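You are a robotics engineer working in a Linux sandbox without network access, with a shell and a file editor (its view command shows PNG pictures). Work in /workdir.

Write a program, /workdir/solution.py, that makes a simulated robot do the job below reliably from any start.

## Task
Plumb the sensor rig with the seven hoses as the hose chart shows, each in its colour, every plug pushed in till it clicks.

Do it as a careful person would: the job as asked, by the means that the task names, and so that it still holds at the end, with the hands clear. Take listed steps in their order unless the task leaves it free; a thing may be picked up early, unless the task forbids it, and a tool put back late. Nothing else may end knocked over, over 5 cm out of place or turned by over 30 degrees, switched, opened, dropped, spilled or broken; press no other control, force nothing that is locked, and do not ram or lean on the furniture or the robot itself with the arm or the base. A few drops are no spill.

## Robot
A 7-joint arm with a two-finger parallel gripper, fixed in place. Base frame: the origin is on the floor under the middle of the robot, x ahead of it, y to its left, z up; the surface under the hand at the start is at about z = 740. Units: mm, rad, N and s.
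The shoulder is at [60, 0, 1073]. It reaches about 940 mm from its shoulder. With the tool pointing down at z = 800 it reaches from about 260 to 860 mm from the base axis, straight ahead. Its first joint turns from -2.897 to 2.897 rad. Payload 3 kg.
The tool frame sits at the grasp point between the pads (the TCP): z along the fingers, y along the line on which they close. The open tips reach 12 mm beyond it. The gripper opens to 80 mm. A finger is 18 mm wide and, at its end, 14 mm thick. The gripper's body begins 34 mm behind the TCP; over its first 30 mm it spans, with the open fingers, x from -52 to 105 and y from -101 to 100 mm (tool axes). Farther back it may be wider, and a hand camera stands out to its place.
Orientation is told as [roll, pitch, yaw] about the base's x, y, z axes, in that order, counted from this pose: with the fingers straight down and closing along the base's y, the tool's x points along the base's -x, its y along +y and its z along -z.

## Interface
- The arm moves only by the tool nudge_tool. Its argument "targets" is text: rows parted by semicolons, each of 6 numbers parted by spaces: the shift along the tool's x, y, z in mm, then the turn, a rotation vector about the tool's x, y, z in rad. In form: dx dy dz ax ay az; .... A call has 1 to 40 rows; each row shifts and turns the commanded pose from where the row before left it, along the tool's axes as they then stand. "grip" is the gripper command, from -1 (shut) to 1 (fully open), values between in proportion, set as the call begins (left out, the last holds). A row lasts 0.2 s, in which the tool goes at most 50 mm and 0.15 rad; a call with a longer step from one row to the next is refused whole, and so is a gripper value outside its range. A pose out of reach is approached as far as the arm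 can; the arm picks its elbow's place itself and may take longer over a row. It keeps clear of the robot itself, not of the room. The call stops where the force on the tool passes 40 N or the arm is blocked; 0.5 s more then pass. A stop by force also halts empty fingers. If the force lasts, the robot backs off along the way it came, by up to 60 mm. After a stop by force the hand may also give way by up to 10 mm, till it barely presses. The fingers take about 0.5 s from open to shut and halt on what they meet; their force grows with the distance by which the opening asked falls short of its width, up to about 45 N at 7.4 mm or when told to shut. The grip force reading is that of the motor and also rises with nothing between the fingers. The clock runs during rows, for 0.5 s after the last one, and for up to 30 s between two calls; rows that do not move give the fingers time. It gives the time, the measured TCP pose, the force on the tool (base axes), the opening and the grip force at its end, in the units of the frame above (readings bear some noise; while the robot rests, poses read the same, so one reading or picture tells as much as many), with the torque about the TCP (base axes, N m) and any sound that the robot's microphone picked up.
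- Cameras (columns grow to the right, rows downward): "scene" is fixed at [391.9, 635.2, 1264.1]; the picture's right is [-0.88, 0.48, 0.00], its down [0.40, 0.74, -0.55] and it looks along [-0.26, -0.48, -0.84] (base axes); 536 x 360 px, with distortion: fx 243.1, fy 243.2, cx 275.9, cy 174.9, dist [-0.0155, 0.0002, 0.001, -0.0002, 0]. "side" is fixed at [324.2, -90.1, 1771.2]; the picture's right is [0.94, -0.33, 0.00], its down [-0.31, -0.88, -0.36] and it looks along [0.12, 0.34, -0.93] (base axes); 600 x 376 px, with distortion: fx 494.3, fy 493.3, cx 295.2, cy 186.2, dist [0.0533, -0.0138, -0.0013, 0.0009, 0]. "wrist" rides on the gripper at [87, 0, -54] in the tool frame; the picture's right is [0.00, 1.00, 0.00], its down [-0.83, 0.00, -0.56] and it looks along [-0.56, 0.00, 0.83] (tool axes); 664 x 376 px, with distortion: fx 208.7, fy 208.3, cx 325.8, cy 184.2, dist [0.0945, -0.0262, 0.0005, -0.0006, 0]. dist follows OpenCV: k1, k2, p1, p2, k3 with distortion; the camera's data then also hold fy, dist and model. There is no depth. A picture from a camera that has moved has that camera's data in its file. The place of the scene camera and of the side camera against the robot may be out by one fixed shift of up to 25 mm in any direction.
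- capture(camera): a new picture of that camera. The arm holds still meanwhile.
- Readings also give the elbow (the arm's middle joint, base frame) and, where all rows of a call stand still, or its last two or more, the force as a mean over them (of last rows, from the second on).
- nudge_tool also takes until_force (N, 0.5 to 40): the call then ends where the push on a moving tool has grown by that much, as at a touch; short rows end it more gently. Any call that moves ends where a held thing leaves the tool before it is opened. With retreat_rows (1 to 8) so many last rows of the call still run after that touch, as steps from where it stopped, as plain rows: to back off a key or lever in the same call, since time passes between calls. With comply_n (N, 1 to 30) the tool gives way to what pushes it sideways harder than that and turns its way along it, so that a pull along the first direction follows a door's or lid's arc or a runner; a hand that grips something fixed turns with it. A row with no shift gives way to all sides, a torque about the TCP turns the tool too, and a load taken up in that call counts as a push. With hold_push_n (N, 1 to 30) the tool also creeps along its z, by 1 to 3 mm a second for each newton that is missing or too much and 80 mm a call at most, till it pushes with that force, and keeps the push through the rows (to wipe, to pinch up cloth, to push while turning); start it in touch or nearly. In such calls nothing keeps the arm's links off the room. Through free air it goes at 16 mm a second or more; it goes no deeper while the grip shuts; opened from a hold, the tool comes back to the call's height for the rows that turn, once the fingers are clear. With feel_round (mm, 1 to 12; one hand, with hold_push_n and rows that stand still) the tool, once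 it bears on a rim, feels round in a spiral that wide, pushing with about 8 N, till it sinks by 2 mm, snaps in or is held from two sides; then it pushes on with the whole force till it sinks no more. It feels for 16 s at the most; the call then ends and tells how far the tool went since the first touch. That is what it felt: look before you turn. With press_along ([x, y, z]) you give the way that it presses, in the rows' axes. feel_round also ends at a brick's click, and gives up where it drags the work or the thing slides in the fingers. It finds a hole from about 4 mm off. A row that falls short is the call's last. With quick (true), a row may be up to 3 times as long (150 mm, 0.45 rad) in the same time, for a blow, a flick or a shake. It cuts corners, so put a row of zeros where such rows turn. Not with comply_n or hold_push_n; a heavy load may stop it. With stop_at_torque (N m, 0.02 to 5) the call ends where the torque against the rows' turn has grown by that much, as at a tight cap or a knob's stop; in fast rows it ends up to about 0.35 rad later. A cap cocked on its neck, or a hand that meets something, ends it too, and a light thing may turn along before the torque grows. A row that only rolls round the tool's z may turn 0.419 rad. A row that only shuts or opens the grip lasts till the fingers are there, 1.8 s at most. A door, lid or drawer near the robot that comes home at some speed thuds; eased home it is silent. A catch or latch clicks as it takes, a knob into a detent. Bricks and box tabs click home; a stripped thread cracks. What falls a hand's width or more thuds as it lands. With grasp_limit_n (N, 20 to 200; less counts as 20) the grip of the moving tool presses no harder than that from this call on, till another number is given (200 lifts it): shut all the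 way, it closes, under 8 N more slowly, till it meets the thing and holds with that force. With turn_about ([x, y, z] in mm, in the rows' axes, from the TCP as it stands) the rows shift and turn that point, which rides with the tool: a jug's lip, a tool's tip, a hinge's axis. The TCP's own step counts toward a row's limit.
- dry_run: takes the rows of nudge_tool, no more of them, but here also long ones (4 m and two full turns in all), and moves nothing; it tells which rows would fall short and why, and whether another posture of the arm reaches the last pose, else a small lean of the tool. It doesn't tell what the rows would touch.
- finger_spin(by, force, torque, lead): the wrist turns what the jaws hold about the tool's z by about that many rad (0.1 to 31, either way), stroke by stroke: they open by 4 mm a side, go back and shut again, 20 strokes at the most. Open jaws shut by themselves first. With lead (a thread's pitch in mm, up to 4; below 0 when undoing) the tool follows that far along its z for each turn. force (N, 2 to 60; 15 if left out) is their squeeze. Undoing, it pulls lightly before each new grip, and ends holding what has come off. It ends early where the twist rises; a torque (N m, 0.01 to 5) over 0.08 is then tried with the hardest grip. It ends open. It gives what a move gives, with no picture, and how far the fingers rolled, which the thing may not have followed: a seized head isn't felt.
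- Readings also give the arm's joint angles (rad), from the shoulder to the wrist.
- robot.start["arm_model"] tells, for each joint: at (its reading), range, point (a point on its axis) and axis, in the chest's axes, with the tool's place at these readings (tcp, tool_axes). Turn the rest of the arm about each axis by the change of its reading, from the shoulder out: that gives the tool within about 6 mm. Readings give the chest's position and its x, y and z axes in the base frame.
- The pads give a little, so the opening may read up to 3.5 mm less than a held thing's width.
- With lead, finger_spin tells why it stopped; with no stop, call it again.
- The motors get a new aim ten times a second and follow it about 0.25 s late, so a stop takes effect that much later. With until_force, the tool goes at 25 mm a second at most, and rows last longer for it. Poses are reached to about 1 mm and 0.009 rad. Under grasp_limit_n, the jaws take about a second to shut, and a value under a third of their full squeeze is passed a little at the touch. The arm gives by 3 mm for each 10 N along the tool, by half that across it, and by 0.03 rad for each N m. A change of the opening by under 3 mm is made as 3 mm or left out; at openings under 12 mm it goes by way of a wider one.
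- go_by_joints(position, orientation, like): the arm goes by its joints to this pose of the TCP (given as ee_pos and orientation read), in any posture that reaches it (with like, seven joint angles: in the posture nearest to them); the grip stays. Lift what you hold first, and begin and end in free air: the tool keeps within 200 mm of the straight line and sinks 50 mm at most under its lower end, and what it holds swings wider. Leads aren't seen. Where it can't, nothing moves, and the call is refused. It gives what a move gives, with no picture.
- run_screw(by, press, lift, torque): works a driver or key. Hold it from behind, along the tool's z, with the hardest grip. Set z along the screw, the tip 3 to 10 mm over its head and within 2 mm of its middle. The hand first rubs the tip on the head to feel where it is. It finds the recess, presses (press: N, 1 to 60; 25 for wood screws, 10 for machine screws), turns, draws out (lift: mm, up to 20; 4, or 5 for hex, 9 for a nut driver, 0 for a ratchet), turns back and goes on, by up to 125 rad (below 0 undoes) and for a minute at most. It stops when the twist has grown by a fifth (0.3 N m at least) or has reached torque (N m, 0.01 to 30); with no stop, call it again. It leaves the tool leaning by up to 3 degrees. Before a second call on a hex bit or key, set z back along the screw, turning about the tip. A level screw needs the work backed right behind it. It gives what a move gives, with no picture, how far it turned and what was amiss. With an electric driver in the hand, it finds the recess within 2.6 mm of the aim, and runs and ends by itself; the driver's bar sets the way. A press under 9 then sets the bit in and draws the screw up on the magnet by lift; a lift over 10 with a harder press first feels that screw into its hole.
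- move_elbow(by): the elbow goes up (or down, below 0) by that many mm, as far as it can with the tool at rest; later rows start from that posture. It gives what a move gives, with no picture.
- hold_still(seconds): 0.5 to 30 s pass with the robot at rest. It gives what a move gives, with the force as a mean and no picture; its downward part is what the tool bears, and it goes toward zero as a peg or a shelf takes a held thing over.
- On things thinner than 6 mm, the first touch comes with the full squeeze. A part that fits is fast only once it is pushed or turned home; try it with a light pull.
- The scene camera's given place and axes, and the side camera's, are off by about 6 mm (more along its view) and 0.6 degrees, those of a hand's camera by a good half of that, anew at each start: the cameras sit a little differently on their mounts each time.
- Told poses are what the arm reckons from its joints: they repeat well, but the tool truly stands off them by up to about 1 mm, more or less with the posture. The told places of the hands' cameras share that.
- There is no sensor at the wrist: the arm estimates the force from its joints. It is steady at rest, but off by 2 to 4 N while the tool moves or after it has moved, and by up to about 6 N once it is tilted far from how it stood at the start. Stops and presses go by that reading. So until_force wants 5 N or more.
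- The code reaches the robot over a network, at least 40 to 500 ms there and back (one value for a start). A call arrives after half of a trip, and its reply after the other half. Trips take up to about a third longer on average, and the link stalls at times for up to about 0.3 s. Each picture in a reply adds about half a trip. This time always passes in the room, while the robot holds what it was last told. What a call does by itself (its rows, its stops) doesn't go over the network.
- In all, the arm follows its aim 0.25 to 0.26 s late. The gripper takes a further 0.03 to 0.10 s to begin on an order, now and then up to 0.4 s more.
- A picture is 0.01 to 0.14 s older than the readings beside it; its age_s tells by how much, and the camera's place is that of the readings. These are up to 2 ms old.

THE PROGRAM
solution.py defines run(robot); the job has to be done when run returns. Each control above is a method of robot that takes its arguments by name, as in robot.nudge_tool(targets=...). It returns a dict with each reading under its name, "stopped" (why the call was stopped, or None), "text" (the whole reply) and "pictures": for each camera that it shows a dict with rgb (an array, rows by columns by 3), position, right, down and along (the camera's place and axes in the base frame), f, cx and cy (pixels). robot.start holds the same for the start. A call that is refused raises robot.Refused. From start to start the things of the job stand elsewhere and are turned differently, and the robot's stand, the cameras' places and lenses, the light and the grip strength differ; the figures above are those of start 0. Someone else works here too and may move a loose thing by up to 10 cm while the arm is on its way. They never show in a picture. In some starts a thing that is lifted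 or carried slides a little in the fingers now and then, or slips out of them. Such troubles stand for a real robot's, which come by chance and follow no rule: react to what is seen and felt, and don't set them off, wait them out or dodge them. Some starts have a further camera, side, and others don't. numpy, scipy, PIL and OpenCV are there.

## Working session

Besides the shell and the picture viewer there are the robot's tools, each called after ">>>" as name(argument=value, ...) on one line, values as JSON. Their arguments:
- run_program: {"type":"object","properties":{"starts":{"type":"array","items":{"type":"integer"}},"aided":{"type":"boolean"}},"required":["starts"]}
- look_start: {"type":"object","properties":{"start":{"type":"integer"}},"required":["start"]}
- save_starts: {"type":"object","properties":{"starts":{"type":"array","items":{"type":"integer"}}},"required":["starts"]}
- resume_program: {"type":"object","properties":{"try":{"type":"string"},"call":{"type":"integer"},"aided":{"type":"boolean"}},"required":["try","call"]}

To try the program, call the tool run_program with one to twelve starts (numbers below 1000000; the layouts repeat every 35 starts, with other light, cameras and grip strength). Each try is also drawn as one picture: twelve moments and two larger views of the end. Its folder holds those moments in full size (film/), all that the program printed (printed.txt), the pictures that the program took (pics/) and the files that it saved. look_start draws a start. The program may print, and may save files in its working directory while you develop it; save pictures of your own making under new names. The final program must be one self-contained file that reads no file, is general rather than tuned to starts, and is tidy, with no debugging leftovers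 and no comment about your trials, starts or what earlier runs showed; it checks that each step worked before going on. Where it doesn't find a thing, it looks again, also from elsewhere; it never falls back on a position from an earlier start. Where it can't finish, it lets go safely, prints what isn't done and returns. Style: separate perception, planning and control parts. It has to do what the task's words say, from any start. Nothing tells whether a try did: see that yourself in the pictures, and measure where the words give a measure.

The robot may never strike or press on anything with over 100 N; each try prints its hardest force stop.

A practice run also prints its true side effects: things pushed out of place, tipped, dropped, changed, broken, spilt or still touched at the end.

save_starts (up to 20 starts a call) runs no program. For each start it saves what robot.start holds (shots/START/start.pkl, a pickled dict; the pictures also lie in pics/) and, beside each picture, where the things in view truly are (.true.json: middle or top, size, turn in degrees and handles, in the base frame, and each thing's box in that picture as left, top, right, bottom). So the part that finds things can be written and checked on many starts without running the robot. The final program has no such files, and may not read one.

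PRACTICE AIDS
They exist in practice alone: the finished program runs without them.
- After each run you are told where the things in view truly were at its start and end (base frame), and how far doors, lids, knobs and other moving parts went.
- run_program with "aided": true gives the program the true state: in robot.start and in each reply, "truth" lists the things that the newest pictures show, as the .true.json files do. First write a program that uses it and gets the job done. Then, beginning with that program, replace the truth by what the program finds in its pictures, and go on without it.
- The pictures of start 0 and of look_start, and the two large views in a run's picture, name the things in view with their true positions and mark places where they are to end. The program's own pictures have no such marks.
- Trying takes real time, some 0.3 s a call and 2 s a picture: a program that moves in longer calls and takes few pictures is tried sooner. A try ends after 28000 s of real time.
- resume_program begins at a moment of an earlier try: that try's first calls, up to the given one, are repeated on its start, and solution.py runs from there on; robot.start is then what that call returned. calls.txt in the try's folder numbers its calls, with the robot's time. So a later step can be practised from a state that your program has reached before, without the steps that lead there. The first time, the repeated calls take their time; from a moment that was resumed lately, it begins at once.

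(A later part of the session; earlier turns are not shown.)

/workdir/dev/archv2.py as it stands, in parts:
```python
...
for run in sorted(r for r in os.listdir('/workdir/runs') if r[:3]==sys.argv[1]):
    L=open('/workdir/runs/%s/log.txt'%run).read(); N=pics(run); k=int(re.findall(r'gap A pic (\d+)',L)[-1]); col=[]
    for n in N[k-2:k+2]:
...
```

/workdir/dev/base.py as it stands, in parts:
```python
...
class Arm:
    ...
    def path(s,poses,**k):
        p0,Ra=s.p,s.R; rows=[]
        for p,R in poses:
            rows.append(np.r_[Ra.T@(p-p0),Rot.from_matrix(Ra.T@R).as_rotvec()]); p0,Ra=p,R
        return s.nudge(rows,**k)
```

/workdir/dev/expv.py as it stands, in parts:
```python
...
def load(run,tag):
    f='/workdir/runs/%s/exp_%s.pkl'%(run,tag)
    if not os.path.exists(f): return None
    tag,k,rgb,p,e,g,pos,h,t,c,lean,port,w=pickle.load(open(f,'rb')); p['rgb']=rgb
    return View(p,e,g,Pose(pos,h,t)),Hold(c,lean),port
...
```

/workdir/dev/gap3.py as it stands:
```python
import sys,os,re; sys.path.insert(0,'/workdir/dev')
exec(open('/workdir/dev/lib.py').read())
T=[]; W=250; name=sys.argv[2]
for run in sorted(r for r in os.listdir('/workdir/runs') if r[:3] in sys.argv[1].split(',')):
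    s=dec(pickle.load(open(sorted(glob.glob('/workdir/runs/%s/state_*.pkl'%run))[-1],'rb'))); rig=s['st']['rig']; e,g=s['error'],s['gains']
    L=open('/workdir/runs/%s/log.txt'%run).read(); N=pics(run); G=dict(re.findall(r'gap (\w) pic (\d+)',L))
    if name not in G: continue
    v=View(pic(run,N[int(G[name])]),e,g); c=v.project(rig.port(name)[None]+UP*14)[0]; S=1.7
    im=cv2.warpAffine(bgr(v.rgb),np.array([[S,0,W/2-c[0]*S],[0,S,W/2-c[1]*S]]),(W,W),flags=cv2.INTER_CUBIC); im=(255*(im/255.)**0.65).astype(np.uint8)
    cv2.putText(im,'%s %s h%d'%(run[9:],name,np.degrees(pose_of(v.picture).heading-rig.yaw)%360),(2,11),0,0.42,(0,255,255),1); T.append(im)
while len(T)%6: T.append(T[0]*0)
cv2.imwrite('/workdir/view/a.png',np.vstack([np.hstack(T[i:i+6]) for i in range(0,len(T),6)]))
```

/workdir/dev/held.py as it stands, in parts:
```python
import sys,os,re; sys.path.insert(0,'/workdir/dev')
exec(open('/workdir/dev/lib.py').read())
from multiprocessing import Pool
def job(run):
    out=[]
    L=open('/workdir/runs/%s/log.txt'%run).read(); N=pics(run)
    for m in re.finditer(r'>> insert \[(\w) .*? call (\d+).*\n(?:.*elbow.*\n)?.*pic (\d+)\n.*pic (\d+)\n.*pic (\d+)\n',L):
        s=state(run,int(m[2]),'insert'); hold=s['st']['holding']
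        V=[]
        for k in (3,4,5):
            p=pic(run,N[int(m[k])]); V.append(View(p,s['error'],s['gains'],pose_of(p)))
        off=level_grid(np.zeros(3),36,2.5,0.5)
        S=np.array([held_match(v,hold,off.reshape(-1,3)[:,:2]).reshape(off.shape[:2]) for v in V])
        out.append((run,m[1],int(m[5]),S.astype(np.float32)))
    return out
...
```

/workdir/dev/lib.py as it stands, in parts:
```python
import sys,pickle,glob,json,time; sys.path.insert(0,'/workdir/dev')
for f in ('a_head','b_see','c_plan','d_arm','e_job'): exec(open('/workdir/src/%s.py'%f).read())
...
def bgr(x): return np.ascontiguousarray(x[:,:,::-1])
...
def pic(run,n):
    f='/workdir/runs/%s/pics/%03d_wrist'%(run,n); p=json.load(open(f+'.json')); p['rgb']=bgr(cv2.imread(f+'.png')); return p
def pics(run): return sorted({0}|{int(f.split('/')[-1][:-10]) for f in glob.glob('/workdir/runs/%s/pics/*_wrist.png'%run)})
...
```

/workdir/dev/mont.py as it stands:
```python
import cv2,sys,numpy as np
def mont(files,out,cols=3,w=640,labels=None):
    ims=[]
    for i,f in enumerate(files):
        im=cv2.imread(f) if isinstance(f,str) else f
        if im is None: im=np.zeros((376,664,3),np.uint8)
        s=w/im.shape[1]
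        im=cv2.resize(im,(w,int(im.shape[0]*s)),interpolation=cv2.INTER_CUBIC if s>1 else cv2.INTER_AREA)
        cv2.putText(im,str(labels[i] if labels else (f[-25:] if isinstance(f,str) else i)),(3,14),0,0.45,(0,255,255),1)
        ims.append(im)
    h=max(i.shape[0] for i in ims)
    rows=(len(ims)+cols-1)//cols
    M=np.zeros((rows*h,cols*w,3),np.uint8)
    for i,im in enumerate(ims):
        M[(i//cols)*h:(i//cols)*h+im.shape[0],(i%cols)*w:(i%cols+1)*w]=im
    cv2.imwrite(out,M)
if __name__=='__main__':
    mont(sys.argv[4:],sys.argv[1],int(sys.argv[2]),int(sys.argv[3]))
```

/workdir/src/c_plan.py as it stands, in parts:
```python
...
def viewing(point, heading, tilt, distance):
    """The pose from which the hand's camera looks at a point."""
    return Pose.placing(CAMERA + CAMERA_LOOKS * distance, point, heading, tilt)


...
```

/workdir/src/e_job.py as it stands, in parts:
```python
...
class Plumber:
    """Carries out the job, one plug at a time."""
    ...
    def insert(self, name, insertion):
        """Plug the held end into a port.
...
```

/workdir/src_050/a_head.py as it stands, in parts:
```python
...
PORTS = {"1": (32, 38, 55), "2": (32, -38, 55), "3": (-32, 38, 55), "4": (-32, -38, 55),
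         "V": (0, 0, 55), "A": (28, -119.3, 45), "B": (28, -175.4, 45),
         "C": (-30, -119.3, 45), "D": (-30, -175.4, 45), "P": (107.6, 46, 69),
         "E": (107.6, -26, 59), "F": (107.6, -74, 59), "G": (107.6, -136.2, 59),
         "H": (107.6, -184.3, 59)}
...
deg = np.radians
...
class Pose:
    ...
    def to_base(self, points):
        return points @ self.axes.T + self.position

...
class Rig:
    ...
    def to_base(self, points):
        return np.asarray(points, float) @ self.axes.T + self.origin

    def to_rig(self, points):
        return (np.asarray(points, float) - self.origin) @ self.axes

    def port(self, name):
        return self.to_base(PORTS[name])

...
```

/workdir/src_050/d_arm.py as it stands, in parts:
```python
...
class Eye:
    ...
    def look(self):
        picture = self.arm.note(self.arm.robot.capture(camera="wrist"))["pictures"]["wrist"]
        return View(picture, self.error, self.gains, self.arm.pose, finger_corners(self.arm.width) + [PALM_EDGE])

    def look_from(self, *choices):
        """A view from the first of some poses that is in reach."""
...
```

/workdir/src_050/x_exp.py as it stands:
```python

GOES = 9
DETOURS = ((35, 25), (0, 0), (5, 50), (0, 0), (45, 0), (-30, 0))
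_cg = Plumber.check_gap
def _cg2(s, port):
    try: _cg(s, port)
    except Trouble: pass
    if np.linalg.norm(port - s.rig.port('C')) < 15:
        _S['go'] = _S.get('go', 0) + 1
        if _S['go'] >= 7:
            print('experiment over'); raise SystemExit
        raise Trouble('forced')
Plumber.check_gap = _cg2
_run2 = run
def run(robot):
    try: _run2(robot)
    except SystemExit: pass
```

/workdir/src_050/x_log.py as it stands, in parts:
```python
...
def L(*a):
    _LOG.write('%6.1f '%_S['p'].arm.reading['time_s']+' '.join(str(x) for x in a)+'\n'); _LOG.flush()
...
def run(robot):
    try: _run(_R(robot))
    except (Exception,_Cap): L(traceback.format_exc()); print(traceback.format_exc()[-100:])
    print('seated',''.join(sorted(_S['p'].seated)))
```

View /workdir/view/a.png

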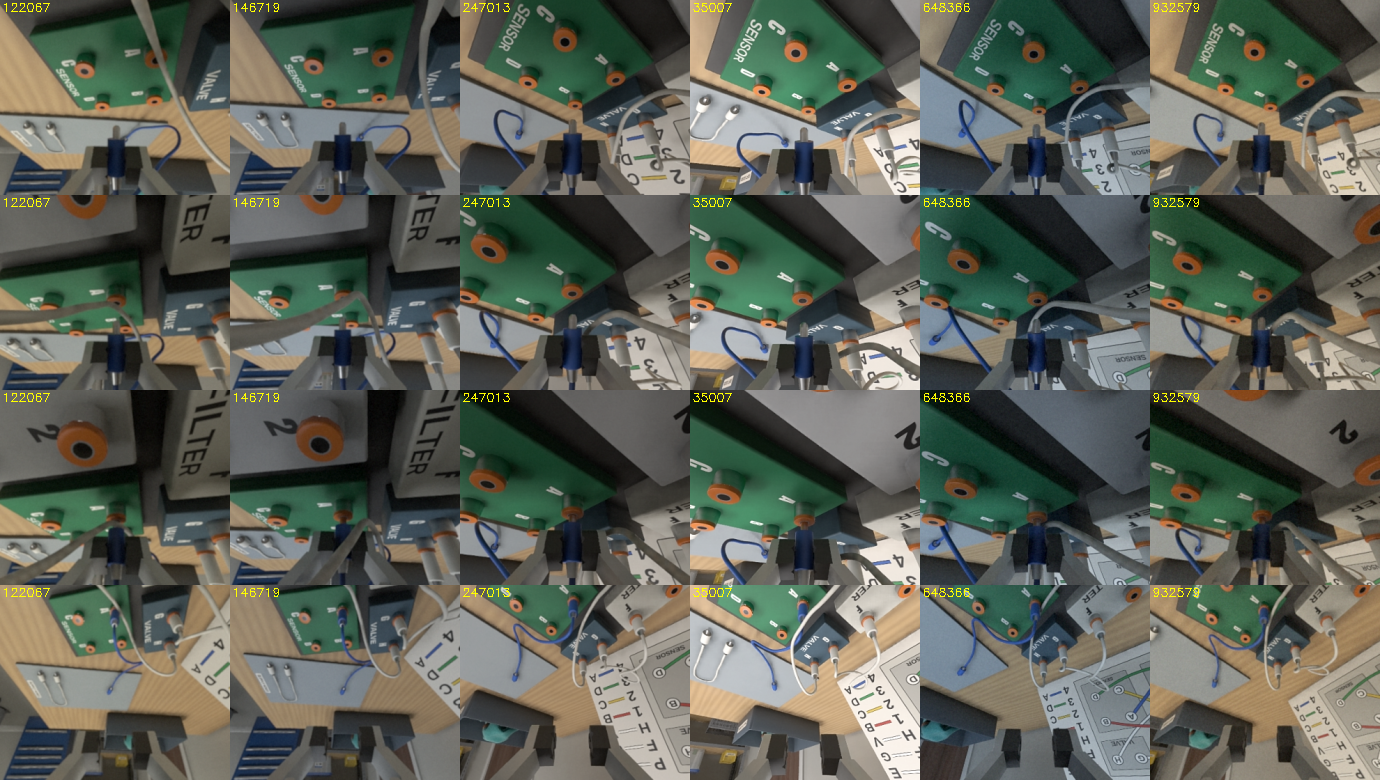

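```bash
cd /workdir && python3 dev/gap3.py 051 A; grep -B1 -A14 ">> insert \[A" runs/051_start648366/log.txt | cut -c1-170 | head -24; grep ">> lay_out" runs/051_*/log.txt | grep -v "\[ *1[01][0-9] " | cut -c1-150
```

```text
 475.5 >> lay_out [Ins(Pose([  25 -136   68] h81 t20)) Plug([  -2 -337   14] h262 r0)] call 260 q [ 1.   0.8  0.3  1.7 -0.9  1.3 -0.5] skew 0.26
 511.6 >> insert [A Ins(Pose([  25 -136   68] h81 t20))] call 266 q [ 1.   0.3 -0.6  2.2 -0.3  0.6  1.4] skew 0.48
 512.6    elbow q [ 1.   0.3 -0.6  2.2 -0.3  0.6  1.4] skew 0.48 > q [ 1.   0.3 -0.6  2.2 -0.3  0.6  1.4] skew 0.48 
 512.6    pic 48
 515.4    pic 49
 517.5    pic 50
 517.5 sight slide -1.3 y 1.0 score 0.61 port 0.90 [-0.3 -1.   0. ] pic 50
 528.6    turn_upright failed  ball [-29.8   0.7   8.7] F [ 2.8 -2.4 -1. ]
 530.6 seat TROUBLE there is no room beside the port Pose([  22 -151   97] h81 t20)
 535.4    elbow q [ 1.   0.4 -0.5  2.1 -0.3  0.6  1.4] skew 0.46 > q [ 1.   0.4 -0.5  2.1 -0.3  0.6  1.4] skew 0.46 
 535.4    pic 51
 537.8    pic 52
 539.9    pic 53
 539.9 sight slide -0.1 y -0.2 score 0.62 port 0.66 [ 0.6 -0.9  0. ] pic 53
 551.9    turn_upright failed  ball [-28.6   0.8   5. ] F [ 3.5 -2.2 -0.6]
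 553.9 seat TROUBLE there is no room beside the port Pose([  23 -149   92] h81 t20)
runs/051_start122067/log.txt:  80.9 >> lay_out [Ins(Pose([ 120 -147   82] h138 t20)) Plug([  -8 -323   14] h238 r0)] call 55 q [0.  1.3 0.1 0.9 0.7 1.
runs/051_start122067/log.txt: 257.7 >> lay_out [Ins(Pose([ 123 -198   78] h138 t20)) Plug([ -52 -335   14] h223 r0)] call 162 q [ 0.1  1.  -0.2  1.3  
runs/051_start122067/log.txt: 437.2 >> lay_out [Ins(Pose([  25 -135   68] h78 t20)) Plug([ -13 -335   14] h259 r0)] call 270 q [ 1.1  0.9  0.2  1.6 -0
runs/051_start146719/log.txt: 300.6 >> lay_out [Ins(Pose([ 122 -201   76] h132 t20)) Plug([ -26 -359   14] h233 r0)] call 164 q [ 0.   1.  -0.1  1.3  
runs/051_start146719/log.txt: 514.0 >> lay_out [Ins(Pose([  26 -136   68] h82 t20)) Plug([   0 -337   14] h263 r0)] call 278 q [ 0.8  0.7  0.3  2.1 -1
runs/051_start247013/log.txt: 453.3 >> lay_out [Ins(Pose([  39 -132   68] h131 t20)) Plug([  23 -339   14] h269 r0)] call 286 q [ 0.9  0.7  0.3  1.9 -
runs/051_start35007/log.txt: 298.2 >> lay_out [Ins(Pose([ 120 -195   82] h139 t20)) Plug([  99 -404   14] h268 r0)] call 165 q [-0.1  1.  -0.1  1.3  0
runs/051_start35007/log.txt: 495.0 >> lay_out [Ins(Pose([  38 -132   68] h129 t20)) Plug([  88 -331   14] h286 r0)] call 271 q [ 0.8  0.7  0.3  1.9 -1
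runs/051_start648366/log.txt: 475.5 >> lay_out [Ins(Pose([  25 -136   68] h81 t20)) Plug([  -2 -337   14] h262 r0)] call 260 q [ 1.   0.8  0.3  1.7 -0
runs/051_start932579/log.txt:  96.2 >> lay_out [Ins(Pose([ 122 -150   77] h135 t25)) Plug([  35 -344   14] h251 r0)] call 55 q [-0.1  1.2  0.   1.   0
runs/051_start932579/log.txt: 317.5 >> lay_out [Ins(Pose([ 122 -199   77] h135 t25)) Plug([   3 -378   14] h242 r0)] call 171 q [-0.   1.  -0.1  1.3  
runs/051_start932579/log.txt: 522.4 >> lay_out [Ins(Pose([  37 -133   68] h125 t20)) Plug([  23 -339   14] h269 r0)] call 276 q [ 0.7  0.7  0.3  2.  -
```

View /workdir/view/a.png

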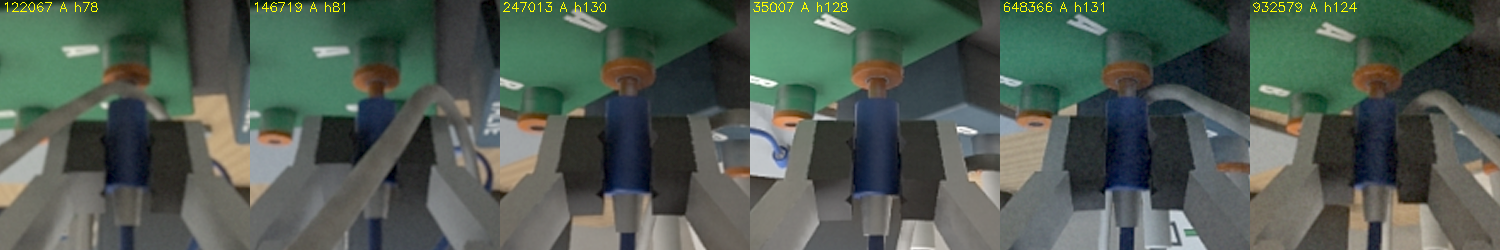

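```bash
cd /workdir && cp src_050/c_plan.py src_050/e_job.py src/ && cat > src/x_stopA.py <<'EOF'

_fhole=Plumber.find_hole
def _fh2(s,port,facing):
    _fhole(s,port,facing); name=min(PORTS,key=lambda n:np.linalg.norm(s.rig.port(n)-port))
    if name in 'A2': s.eye.look(); L('   gap',name,'pic',_S['k'])
Plumber.find_hole=_fh2
_ins2=Plumber.insert
def _arch(s,tag):
    v=s.eye.look_from(*[viewing(s.rig.to_base((50,-95,90)),s.rig.yaw+deg(h),deg(-34),230) for h in (120,150,180,210)])
    m=[s.rig.to_rig(np.array(t['centre'])) for t in s.arm.reading['truth'] if t['name'].startswith('white hose') and 'plug' not in t['name']]
    m=min(m,key=lambda p:np.linalg.norm(p-[54,-92,90])); L('   arch',tag,'pic',_S['k'],'normal %.0f z %.0f'%(m@[.864,.504,0],m[2]))
def _ins3(s,name,insertion):
    _ins2(s,name,insertion)
    if name in 'VA': _arch(s,name)
    if name=='A': raise _Cap
Plumber.insert=_ins3
EOF
echo 'TWISTS["HV"]=deg(60)' > src/x_exp.py; sed -i "s/print(traceback.format_exc()\[-100:\])/print(traceback.format_exc()[-12:])/" src/x_log.py; sh dev/mk.sh src/x_log.py src/x_stopA.py src/x_exp.py; f=$(ls shots/*/pics/*wrist*.true.json | head -1); python3 -c "
import json,sys; d=json.load(open('$f')); print([ (t['name'],list(t)) for t in (d if isinstance(d,list) else d['things'])][:3])"
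```

```text
1926 solution.py
[('red hose', ['name', 'centre', 'corners', 'top_z', 'box']), ('red hose plug', ['name', 'centre', 'size', 'yaw', 'tilt', 'foot_top_z', 'box']), ('red hose plug', ['name', 'centre', 'size', 'yaw', 'tilt', 'foot_top_z', 'box'])]
```

>>> run_program(starts=[648366,122067,247013,914041], aided=true)

```text
start 648366: the program ran to its end; ended at 602 s after 317 calls; force stops 0; side effects: none; picture: runs/052_start648366/film.png
truly, at the start (base frame, mm): red hose middle [233.0, 501.0, 751.0]; red hose plug middle [274.0, 417.0, 754.0], turned 38.0 degrees; red hose plug middle [304.0, 440.0, 754.0], turned -142.0 degrees; white hose middle [795.0, 94.0, 751.0]; white hose plug middle [719.0, 149.0, 754.0], turned -137.0 degrees; white hose plug middle [747.0, 175.0, 754.0], turned 42.0 degrees; white hose middle [728.0, 33.0, 751.0]; white hose plug middle [652.0, 89.0, 754.0], turned -137.0 degrees; white hose plug middle [680.0, 114.0, 754.0], turned 42.0 degrees; white hose middle [662.0, -27.0, 751.0]; white hose plug middle [586.0, 28.0, 754.0], turned -137.0 degrees; white hose plug middle [614.0, 54.0, 754.0], turned 42.0 degrees; yellow hose middle [176.0, 456.0, 751.0]; yellow hose plug middle [218.0, 372.0, 754.0], turned -140.0 degrees; yellow hose plug middle [248.0, 396.0, 754.0], turned -141.0 degrees; green hose middle [346.0, 589.0, 751.0]
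truly, at the end (base frame, mm): red hose middle [233.0, 501.0, 751.0]; red hose plug middle [274.0, 417.0, 754.0], turned 37.0 degrees; red hose plug middle [304.0, 440.0, 754.0], turned -141.0 degrees; white hose middle [639.0, 365.0, 833.0]; white hose plug middle [634.0, 321.0, 810.0], turned -161.0 degrees; white hose plug middle [581.0, 354.0, 810.0], turned 143.0 degrees; white hose middle [573.0, 296.0, 834.0]; white hose plug middle [675.0, 297.0, 810.0], turned -177.0 degrees; white hose plug middle [463.0, 300.0, 805.0], turned 161.0 degrees; white hose middle [662.0, -27.0, 751.0]; white hose plug middle [586.0, 28.0, 755.0], turned -138.0 degrees; white hose plug middle [614.0, 54.0, 755.0], turned 42.0 degrees; yellow hose middle [176.0, 456.0, 751.0]; yellow hose plug middle [218.0, 372.0, 754.0], turned -138.0 degrees; yellow hose plug middle [248.0, 396.0, 754.0], turned -138.0 degrees; green hose middle [346.0, 589.0, 751.0]
_path>._Cap

seated AFGHV

start 122067: the program ran to its end; ended at 834 s after 507 calls; force stops 0; side effects: none; picture: runs/052_start122067/film.png
truly, at the start (base frame, mm): red hose middle [274.0, 555.0, 751.0]; red hose plug middle [311.0, 469.0, 754.0], turned 34.0 degrees; red hose plug middle [343.0, 491.0, 754.0], turned -145.0 degrees; white hose middle [846.0, 116.0, 751.0]; white hose plug middle [769.0, 169.0, 754.0], turned -135.0 degrees; white hose plug middle [796.0, 195.0, 754.0], turned 44.0 degrees; white hose middle [782.0, 53.0, 751.0]; white hose plug middle [704.0, 106.0, 754.0], turned -135.0 degrees; white hose plug middle [731.0, 133.0, 754.0], turned 44.0 degrees; white hose middle [717.0, -9.0, 751.0]; white hose plug middle [639.0, 44.0, 754.0], turned -135.0 degrees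; white hose plug middle [666.0, 70.0, 754.0], turned 44.0 degrees; yellow hose middle [215.0, 514.0, 751.0]; yellow hose plug middle [252.0, 428.0, 754.0], turned -143.0 degrees; yellow hose plug middle [283.0, 449.0, 754.0], turned -144.0 degrees; green hose middle [393.0, 637.0, 751.0]
truly, at the end (base frame, mm): red hose middle [274.0, 555.0, 751.0]; red hose plug middle [311.0, 469.0, 755.0], turned 36.0 degrees; red hose plug middle [341.0, 489.0, 754.0], turned -145.0 degrees; white hose middle [674.0, 408.0, 844.0]; white hose plug middle [672.0, 368.0, 809.0], turned -162.0 degrees; white hose plug middle [617.0, 397.0, 810.0], turned 123.0 degrees; white hose middle [612.0, 348.0, 837.0]; white hose plug middle [714.0, 345.0, 810.0], turned 170.0 degrees; white hose plug middle [501.0, 338.0, 805.0], turned -176.0 degrees; white hose middle [717.0, -11.0, 751.0]; white hose plug middle [639.0, 42.0, 755.0], turned 175.0 degrees; white hose plug middle [667.0, 69.0, 755.0], turned 47.0 degrees; yellow hose middle [215.0, 514.0, 751.0]; yellow hose plug middle [252.0, 428.0, 755.0], turned -149.0 degrees; yellow hose plug middle [283.0, 449.0, 755.0], turned -149.0 degrees; green hose middle [393.0, 637.0, 751.0]
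white hose H-V: the grasp missed the barrel
white hose H-V: the grasp missed the barrel
white hose H-V: something lies over the plug
_path>._Cap

seated AFGHV

start 247013: the program ran to its end; ended at 537 s after 325 calls; force stops 1, the hardest at 40 N; side effects: none; picture: runs/052_start247013/film.png
truly, at the start (base frame, mm): red hose middle [216.0, 448.0, 751.0]; red hose plug middle [262.0, 366.0, 754.0], turned 41.0 degrees; red hose plug middle [291.0, 391.0, 754.0], turned -138.0 degrees; white hose middle [794.0, 70.0, 751.0]; white hose plug middle [715.0, 122.0, 754.0], turned -135.0 degrees; white hose plug middle [742.0, 149.0, 754.0], turned 44.0 degrees; white hose middle [729.0, 7.0, 751.0]; white hose plug middle [651.0, 59.0, 754.0], turned -135.0 degrees; white hose plug middle [678.0, 86.0, 754.0], turned 44.0 degrees; white hose middle [665.0, -56.0, 751.0]; white hose plug middle [587.0, -4.0, 754.0], turned -135.0 degrees; white hose plug middle [614.0, 23.0, 754.0], turned 44.0 degrees; yellow hose middle [162.0, 400.0, 751.0]; yellow hose plug middle [208.0, 319.0, 754.0], turned -137.0 degrees; yellow hose plug middle [237.0, 344.0, 754.0], turned -137.0 degrees; green hose middle [324.0, 543.0, 751.0]
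truly, at the end (base frame, mm): red hose middle [216.0, 448.0, 751.0]; red hose plug middle [262.0, 366.0, 755.0], turned 42.0 degrees; red hose plug middle [291.0, 391.0, 755.0], turned -139.0 degrees; white hose middle [650.0, 331.0, 838.0]; white hose plug middle [637.0, 290.0, 810.0], turned -177.0 degrees; white hose plug middle [590.0, 330.0, 810.0], turned 134.0 degrees; white hose middle [572.0, 280.0, 836.0]; white hose plug middle [673.0, 259.0, 810.0], turned -175.0 degrees; white hose plug middle [464.0, 297.0, 806.0], turned 168.0 degrees; white hose middle [665.0, -56.0, 751.0]; white hose plug middle [587.0, -4.0, 755.0], turned 56.0 degrees; white hose plug middle [614.0, 23.0, 755.0], turned 46.0 degrees; yellow hose middle [162.0, 400.0, 751.0]; yellow hose plug middle [208.0, 319.0, 755.0], turned -139.0 degrees; yellow hose plug middle [237.0, 344.0, 755.0], turned -140.0 degrees; green hose middle [324.0, 543.0, 751.0]
_path>._Cap

seated AFGHV

start 914041: the program ran to its end; ended at 549 s after 312 calls; force stops 0; side effects: none; picture: runs/052_start914041/film.png
truly, at the start (base frame, mm): red hose middle [588.0, 249.0, 751.0]; red hose plug middle [558.0, 160.0, 754.0], turned -8.0 degrees; red hose plug middle [595.0, 155.0, 754.0], turned 173.0 degrees; white hose middle [710.0, -454.0, 751.0]; white hose plug middle [690.0, -362.0, 754.0], turned -179.0 degrees; white hose plug middle [728.0, -362.0, 754.0], turned 0.0 degrees; white hose middle [620.0, -455.0, 751.0]; white hose plug middle [600.0, -363.0, 754.0], turned -179.0 degrees; white hose plug middle [638.0, -363.0, 754.0], turned 0.0 degrees; white hose middle [530.0, -456.0, 751.0]; white hose plug middle [510.0, -364.0, 754.0], turned -179.0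 degrees; white hose plug middle [548.0, -364.0, 754.0], turned 0.0 degrees; yellow hose middle [516.0, 258.0, 751.0]; yellow hose plug middle [486.0, 169.0, 754.0], turned 175.0 degrees; yellow hose plug middle [524.0, 164.0, 754.0], turned 174.0 degrees; green hose middle [731.0, 231.0, 751.0]
truly, at the end (base frame, mm): red hose middle [588.0, 249.0, 751.0]; red hose plug middle [558.0, 160.0, 754.0], turned -8.0 degrees; red hose plug middle [595.0, 155.0, 754.0], turned 173.0 degrees; white hose middle [778.0, -181.0, 829.0]; white hose plug middle [743.0, -194.0, 810.0], turned 132.0 degrees; white hose plug middle [744.0, -132.0, 810.0], turned 84.0 degrees; white hose middle [690.0, -154.0, 833.0]; white hose plug middle [742.0, -242.0, 810.0], turned 148.0 degrees; white hose plug middle [637.0, -58.0, 806.0], turned 100.0 degrees; white hose middle [530.0, -456.0, 751.0]; white hose plug middle [510.0, -364.0, 754.0], turned -179.0 degrees; white hose plug middle [548.0, -364.0, 754.0], turned 0.0 degrees; yellow hose middle [516.0, 258.0, 751.0]; yellow hose plug middle [486.0, 169.0, 754.0], turned 174.0 degrees; yellow hose plug middle [524.0, 164.0, 754.0], turned 174.0 degrees; green hose middle [731.0, 231.0, 751.0]
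_path>._Cap

seated AFGHV
```

```bash
cd /workdir && cat > dev/archv3.py <<'EOF'
import sys,os,re; sys.path.insert(0,'/workdir/dev')
exec(open('/workdir/dev/lib.py').read())
cols=[]
for run in sorted(r for r in os.listdir('/workdir/runs') if r[:3]==sys.argv[1]):
    L=open('/workdir/runs/%s/log.txt'%run).read(); N=pics(run); col=[]
    a=re.findall(r'arch (\w) pic (\d+) (.*)',L); k=int(re.findall(r'gap A pic (\d+)',L)[-1]); print(run,a,re.findall(r'>> insert \[([HVA]) .* (h\d+)',L))
    for n,box in ((int(a[0][1]),(70,300,192,462)),(k-1,(70,300,192,462)),(k,(110,280,227,427))):
        im=bgr(pic(run,N[n])['rgb']); im=(255*(im/255.)**0.8).astype(np.uint8)
        im=cv2.resize(im[box[0]:box[1],box[2]:box[3]],(250,212),interpolation=cv2.INTER_AREA); cv2.putText(im,run[9:],(2,11),0,0.4,(0,255,255),1); col.append(im)
    cols.append(np.vstack(col))
cv2.imwrite('/workdir/view/a.png',np.hstack(cols))
EOF
python3 dev/archv3.py 052; grep -n "lay_out\|loose_plugs\|measure\|TROUBLE\|set_down\|sweep\|held" runs/052_start122067/log.txt | sed -n 14,48p | cut -c1-190; grep "40 N" runs/052_start247013/log.txt | cut -c1-120
```

```text
052_start122067 [('V', '77', 'normal 6 z 100'), ('A', '90', 'normal 5 z 98')] [('H', 'h138'), ('H', 'h118'), ('V', 'h178'), ('A', 'h78')]
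052_start247013 [('V', '43', 'normal 2 z 96'), ('A', '53', 'normal 2 z 96')] [('H', 'h131'), ('V', 'h181'), ('A', 'h131')]
052_start648366 [('V', '43', 'normal -1 z 95'), ('A', '56', 'normal -3 z 94')] [('H', 'h131'), ('V', 'h181'), ('A', 'h81')]
052_start914041 [('V', '44', 'normal -3 z 98'), ('A', '54', 'normal -3 z 93')] [('H', 'h140'), ('V', 'h180'), ('A', 'h130')]
66: 250.6 loose_plugs  -> [Plug([-109 -290   14] h71 r0) Plug([-159 -274   14] h73 r0) Plug([ -73 -301   14] h73 r0) Plug([-195 -262   14] h71 r0)]
69: 260.9 measure Plug([-109 -290   15] h73 r0) true d [0.9 0.1 1. ] rise 0 side 1.11 pic 31
71: 267.9 held slide -0.5 y 0.1 score 0.43 pic 32 hand [-1.1  0.2 10.5] lean 35
73: 267.9 >> lay_out [Ins(Pose([ 123 -198   78] h138 t20)) Plug([ -53 -335   14] h223 r0)] call 159 q [ 0.1  1.  -0.1  1.3  0.6  1.3  0.5] skew 0.11
89: 351.7 loose_plugs  -> [Plug([  55 -337   14] h208 r-0) Plug([-159 -274   14] h72 r0) Plug([-195 -262   14] h72 r0)]
92: 359.1 measure Plug([  52 -336   17] h213 r-7) true d [ 0.3 -2.   0.2] rise 10 side 1.39 pic 39
94: 366.6 held slide 3.6 y 2.0 score 0.31 pic 40 hand [ 2.4 -0.1  7.5] lean -11
96: 369.8 held slide 0.9 y 1.5 score 0.26 pic 41 hand [-3.1 -0.1  9.2] lean -9
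98: 369.8 plan_set_down  -> Plug([ -39 -348   14] h228 r0)
100: 398.6 set_down  -> None
105: 406.6 loose_plugs  -> [Plug([-159 -273   14] h71 r0)]
110: 411.2 loose_plugs  -> [Plug([  96 -253    6] h188 r-0) Plug([-159 -274   14] h71 r0) Plug([-196 -263   14] h72 r0)]
113: 420.0 measure Plug([  90 -253   12] h190 r-26) true d [ 0.5 -1.6 -0.1] rise 27 side 1.38 pic 48
114: 431.3 pick TROUBLE the grasp missed the barrel Pose([  86 -254   33] h190 t40)
115: 431.3 plug_next TROUBLE the grasp missed the barrel Pose([  86 -254   33] h190 t40)
125: 459.2 loose_plugs  -> [Plug([  93 -255    6] h183 r-0)]
128: 467.2 measure Plug([  90 -252   13] h192 r-23) true d [ 0.7 -2.2 -0.9] rise 27 side 1.36 pic 55
129: 478.4 pick TROUBLE the grasp missed the barrel Pose([  86 -253   30] h202 t39)
130: 478.4 plug_next TROUBLE the grasp missed the barrel Pose([  86 -253   30] h202 t39)
140: 506.5 loose_plugs  -> [Plug([  89 -251   14] h183 r-0)]
143: 513.9 measure Plug([  91 -252   12] h192 r-31) true d [-0.2 -1.5  0.3] rise 27 side 1.42 pic 62
145: 518.6 pick TROUBLE something lies over the plug Pose([  88 -252   41] h192 t45)
146: 518.6 plug_next TROUBLE something lies over the plug Pose([  88 -252   41] h192 t45)
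154: 557.4 >> lay_out [Ins(Pose([ 112 -192   85] h118 t20)) Plug([  -8 -371   14] h238 r0)] call 350 q [ 0.5  0.7  0.   1.7 -0.2  0.3  0.3] skew 0.04
168: 633.0 loose_plugs  -> [Plug([  -6 -368   14] h246 r-0)]
171: 641.6 measure Plug([  -8 -368   15] h243 r0) true d [ 1.6 -1.3  0.8] rise 0 side 1.24 pic 72
173: 648.5 held slide 0.3 y 1.2 score 0.52 pic 73 hand [-2.6 -0.2 11.4] lean 45
191: 710.3 loose_plugs  -> [Plug([123 179  14] h243 r-0) Plug([ 89 197  14] h243 r-0)]
194: 720.7 measure Plug([ 88 196  15] h243 r0)  side 0.84 pic 81
196: 727.5 held slide -0.7 y 0.8 score 0.54 pic 82 hand [-3.  34.6 11. ] lean 45
198: 727.5 >> lay_out [Ins(Pose([  25 -135   68] h78 t20)) Plug([ -13 -335   14] h259 r0)] call 449 q [ 1.1  0.9  0.2  1.6 -0.8  1.3 -0.5] skew 0.17
206: 778.6 seat TROUBLE there is no room beside the port Pose([  20 -150   95] h79 t20)
 375.3      #226 Pose([  45 -401   23] h252 t-45) F [0.4, 1.9, 0.4] 26.9  stopped in row 9: the force on the tool passed
```

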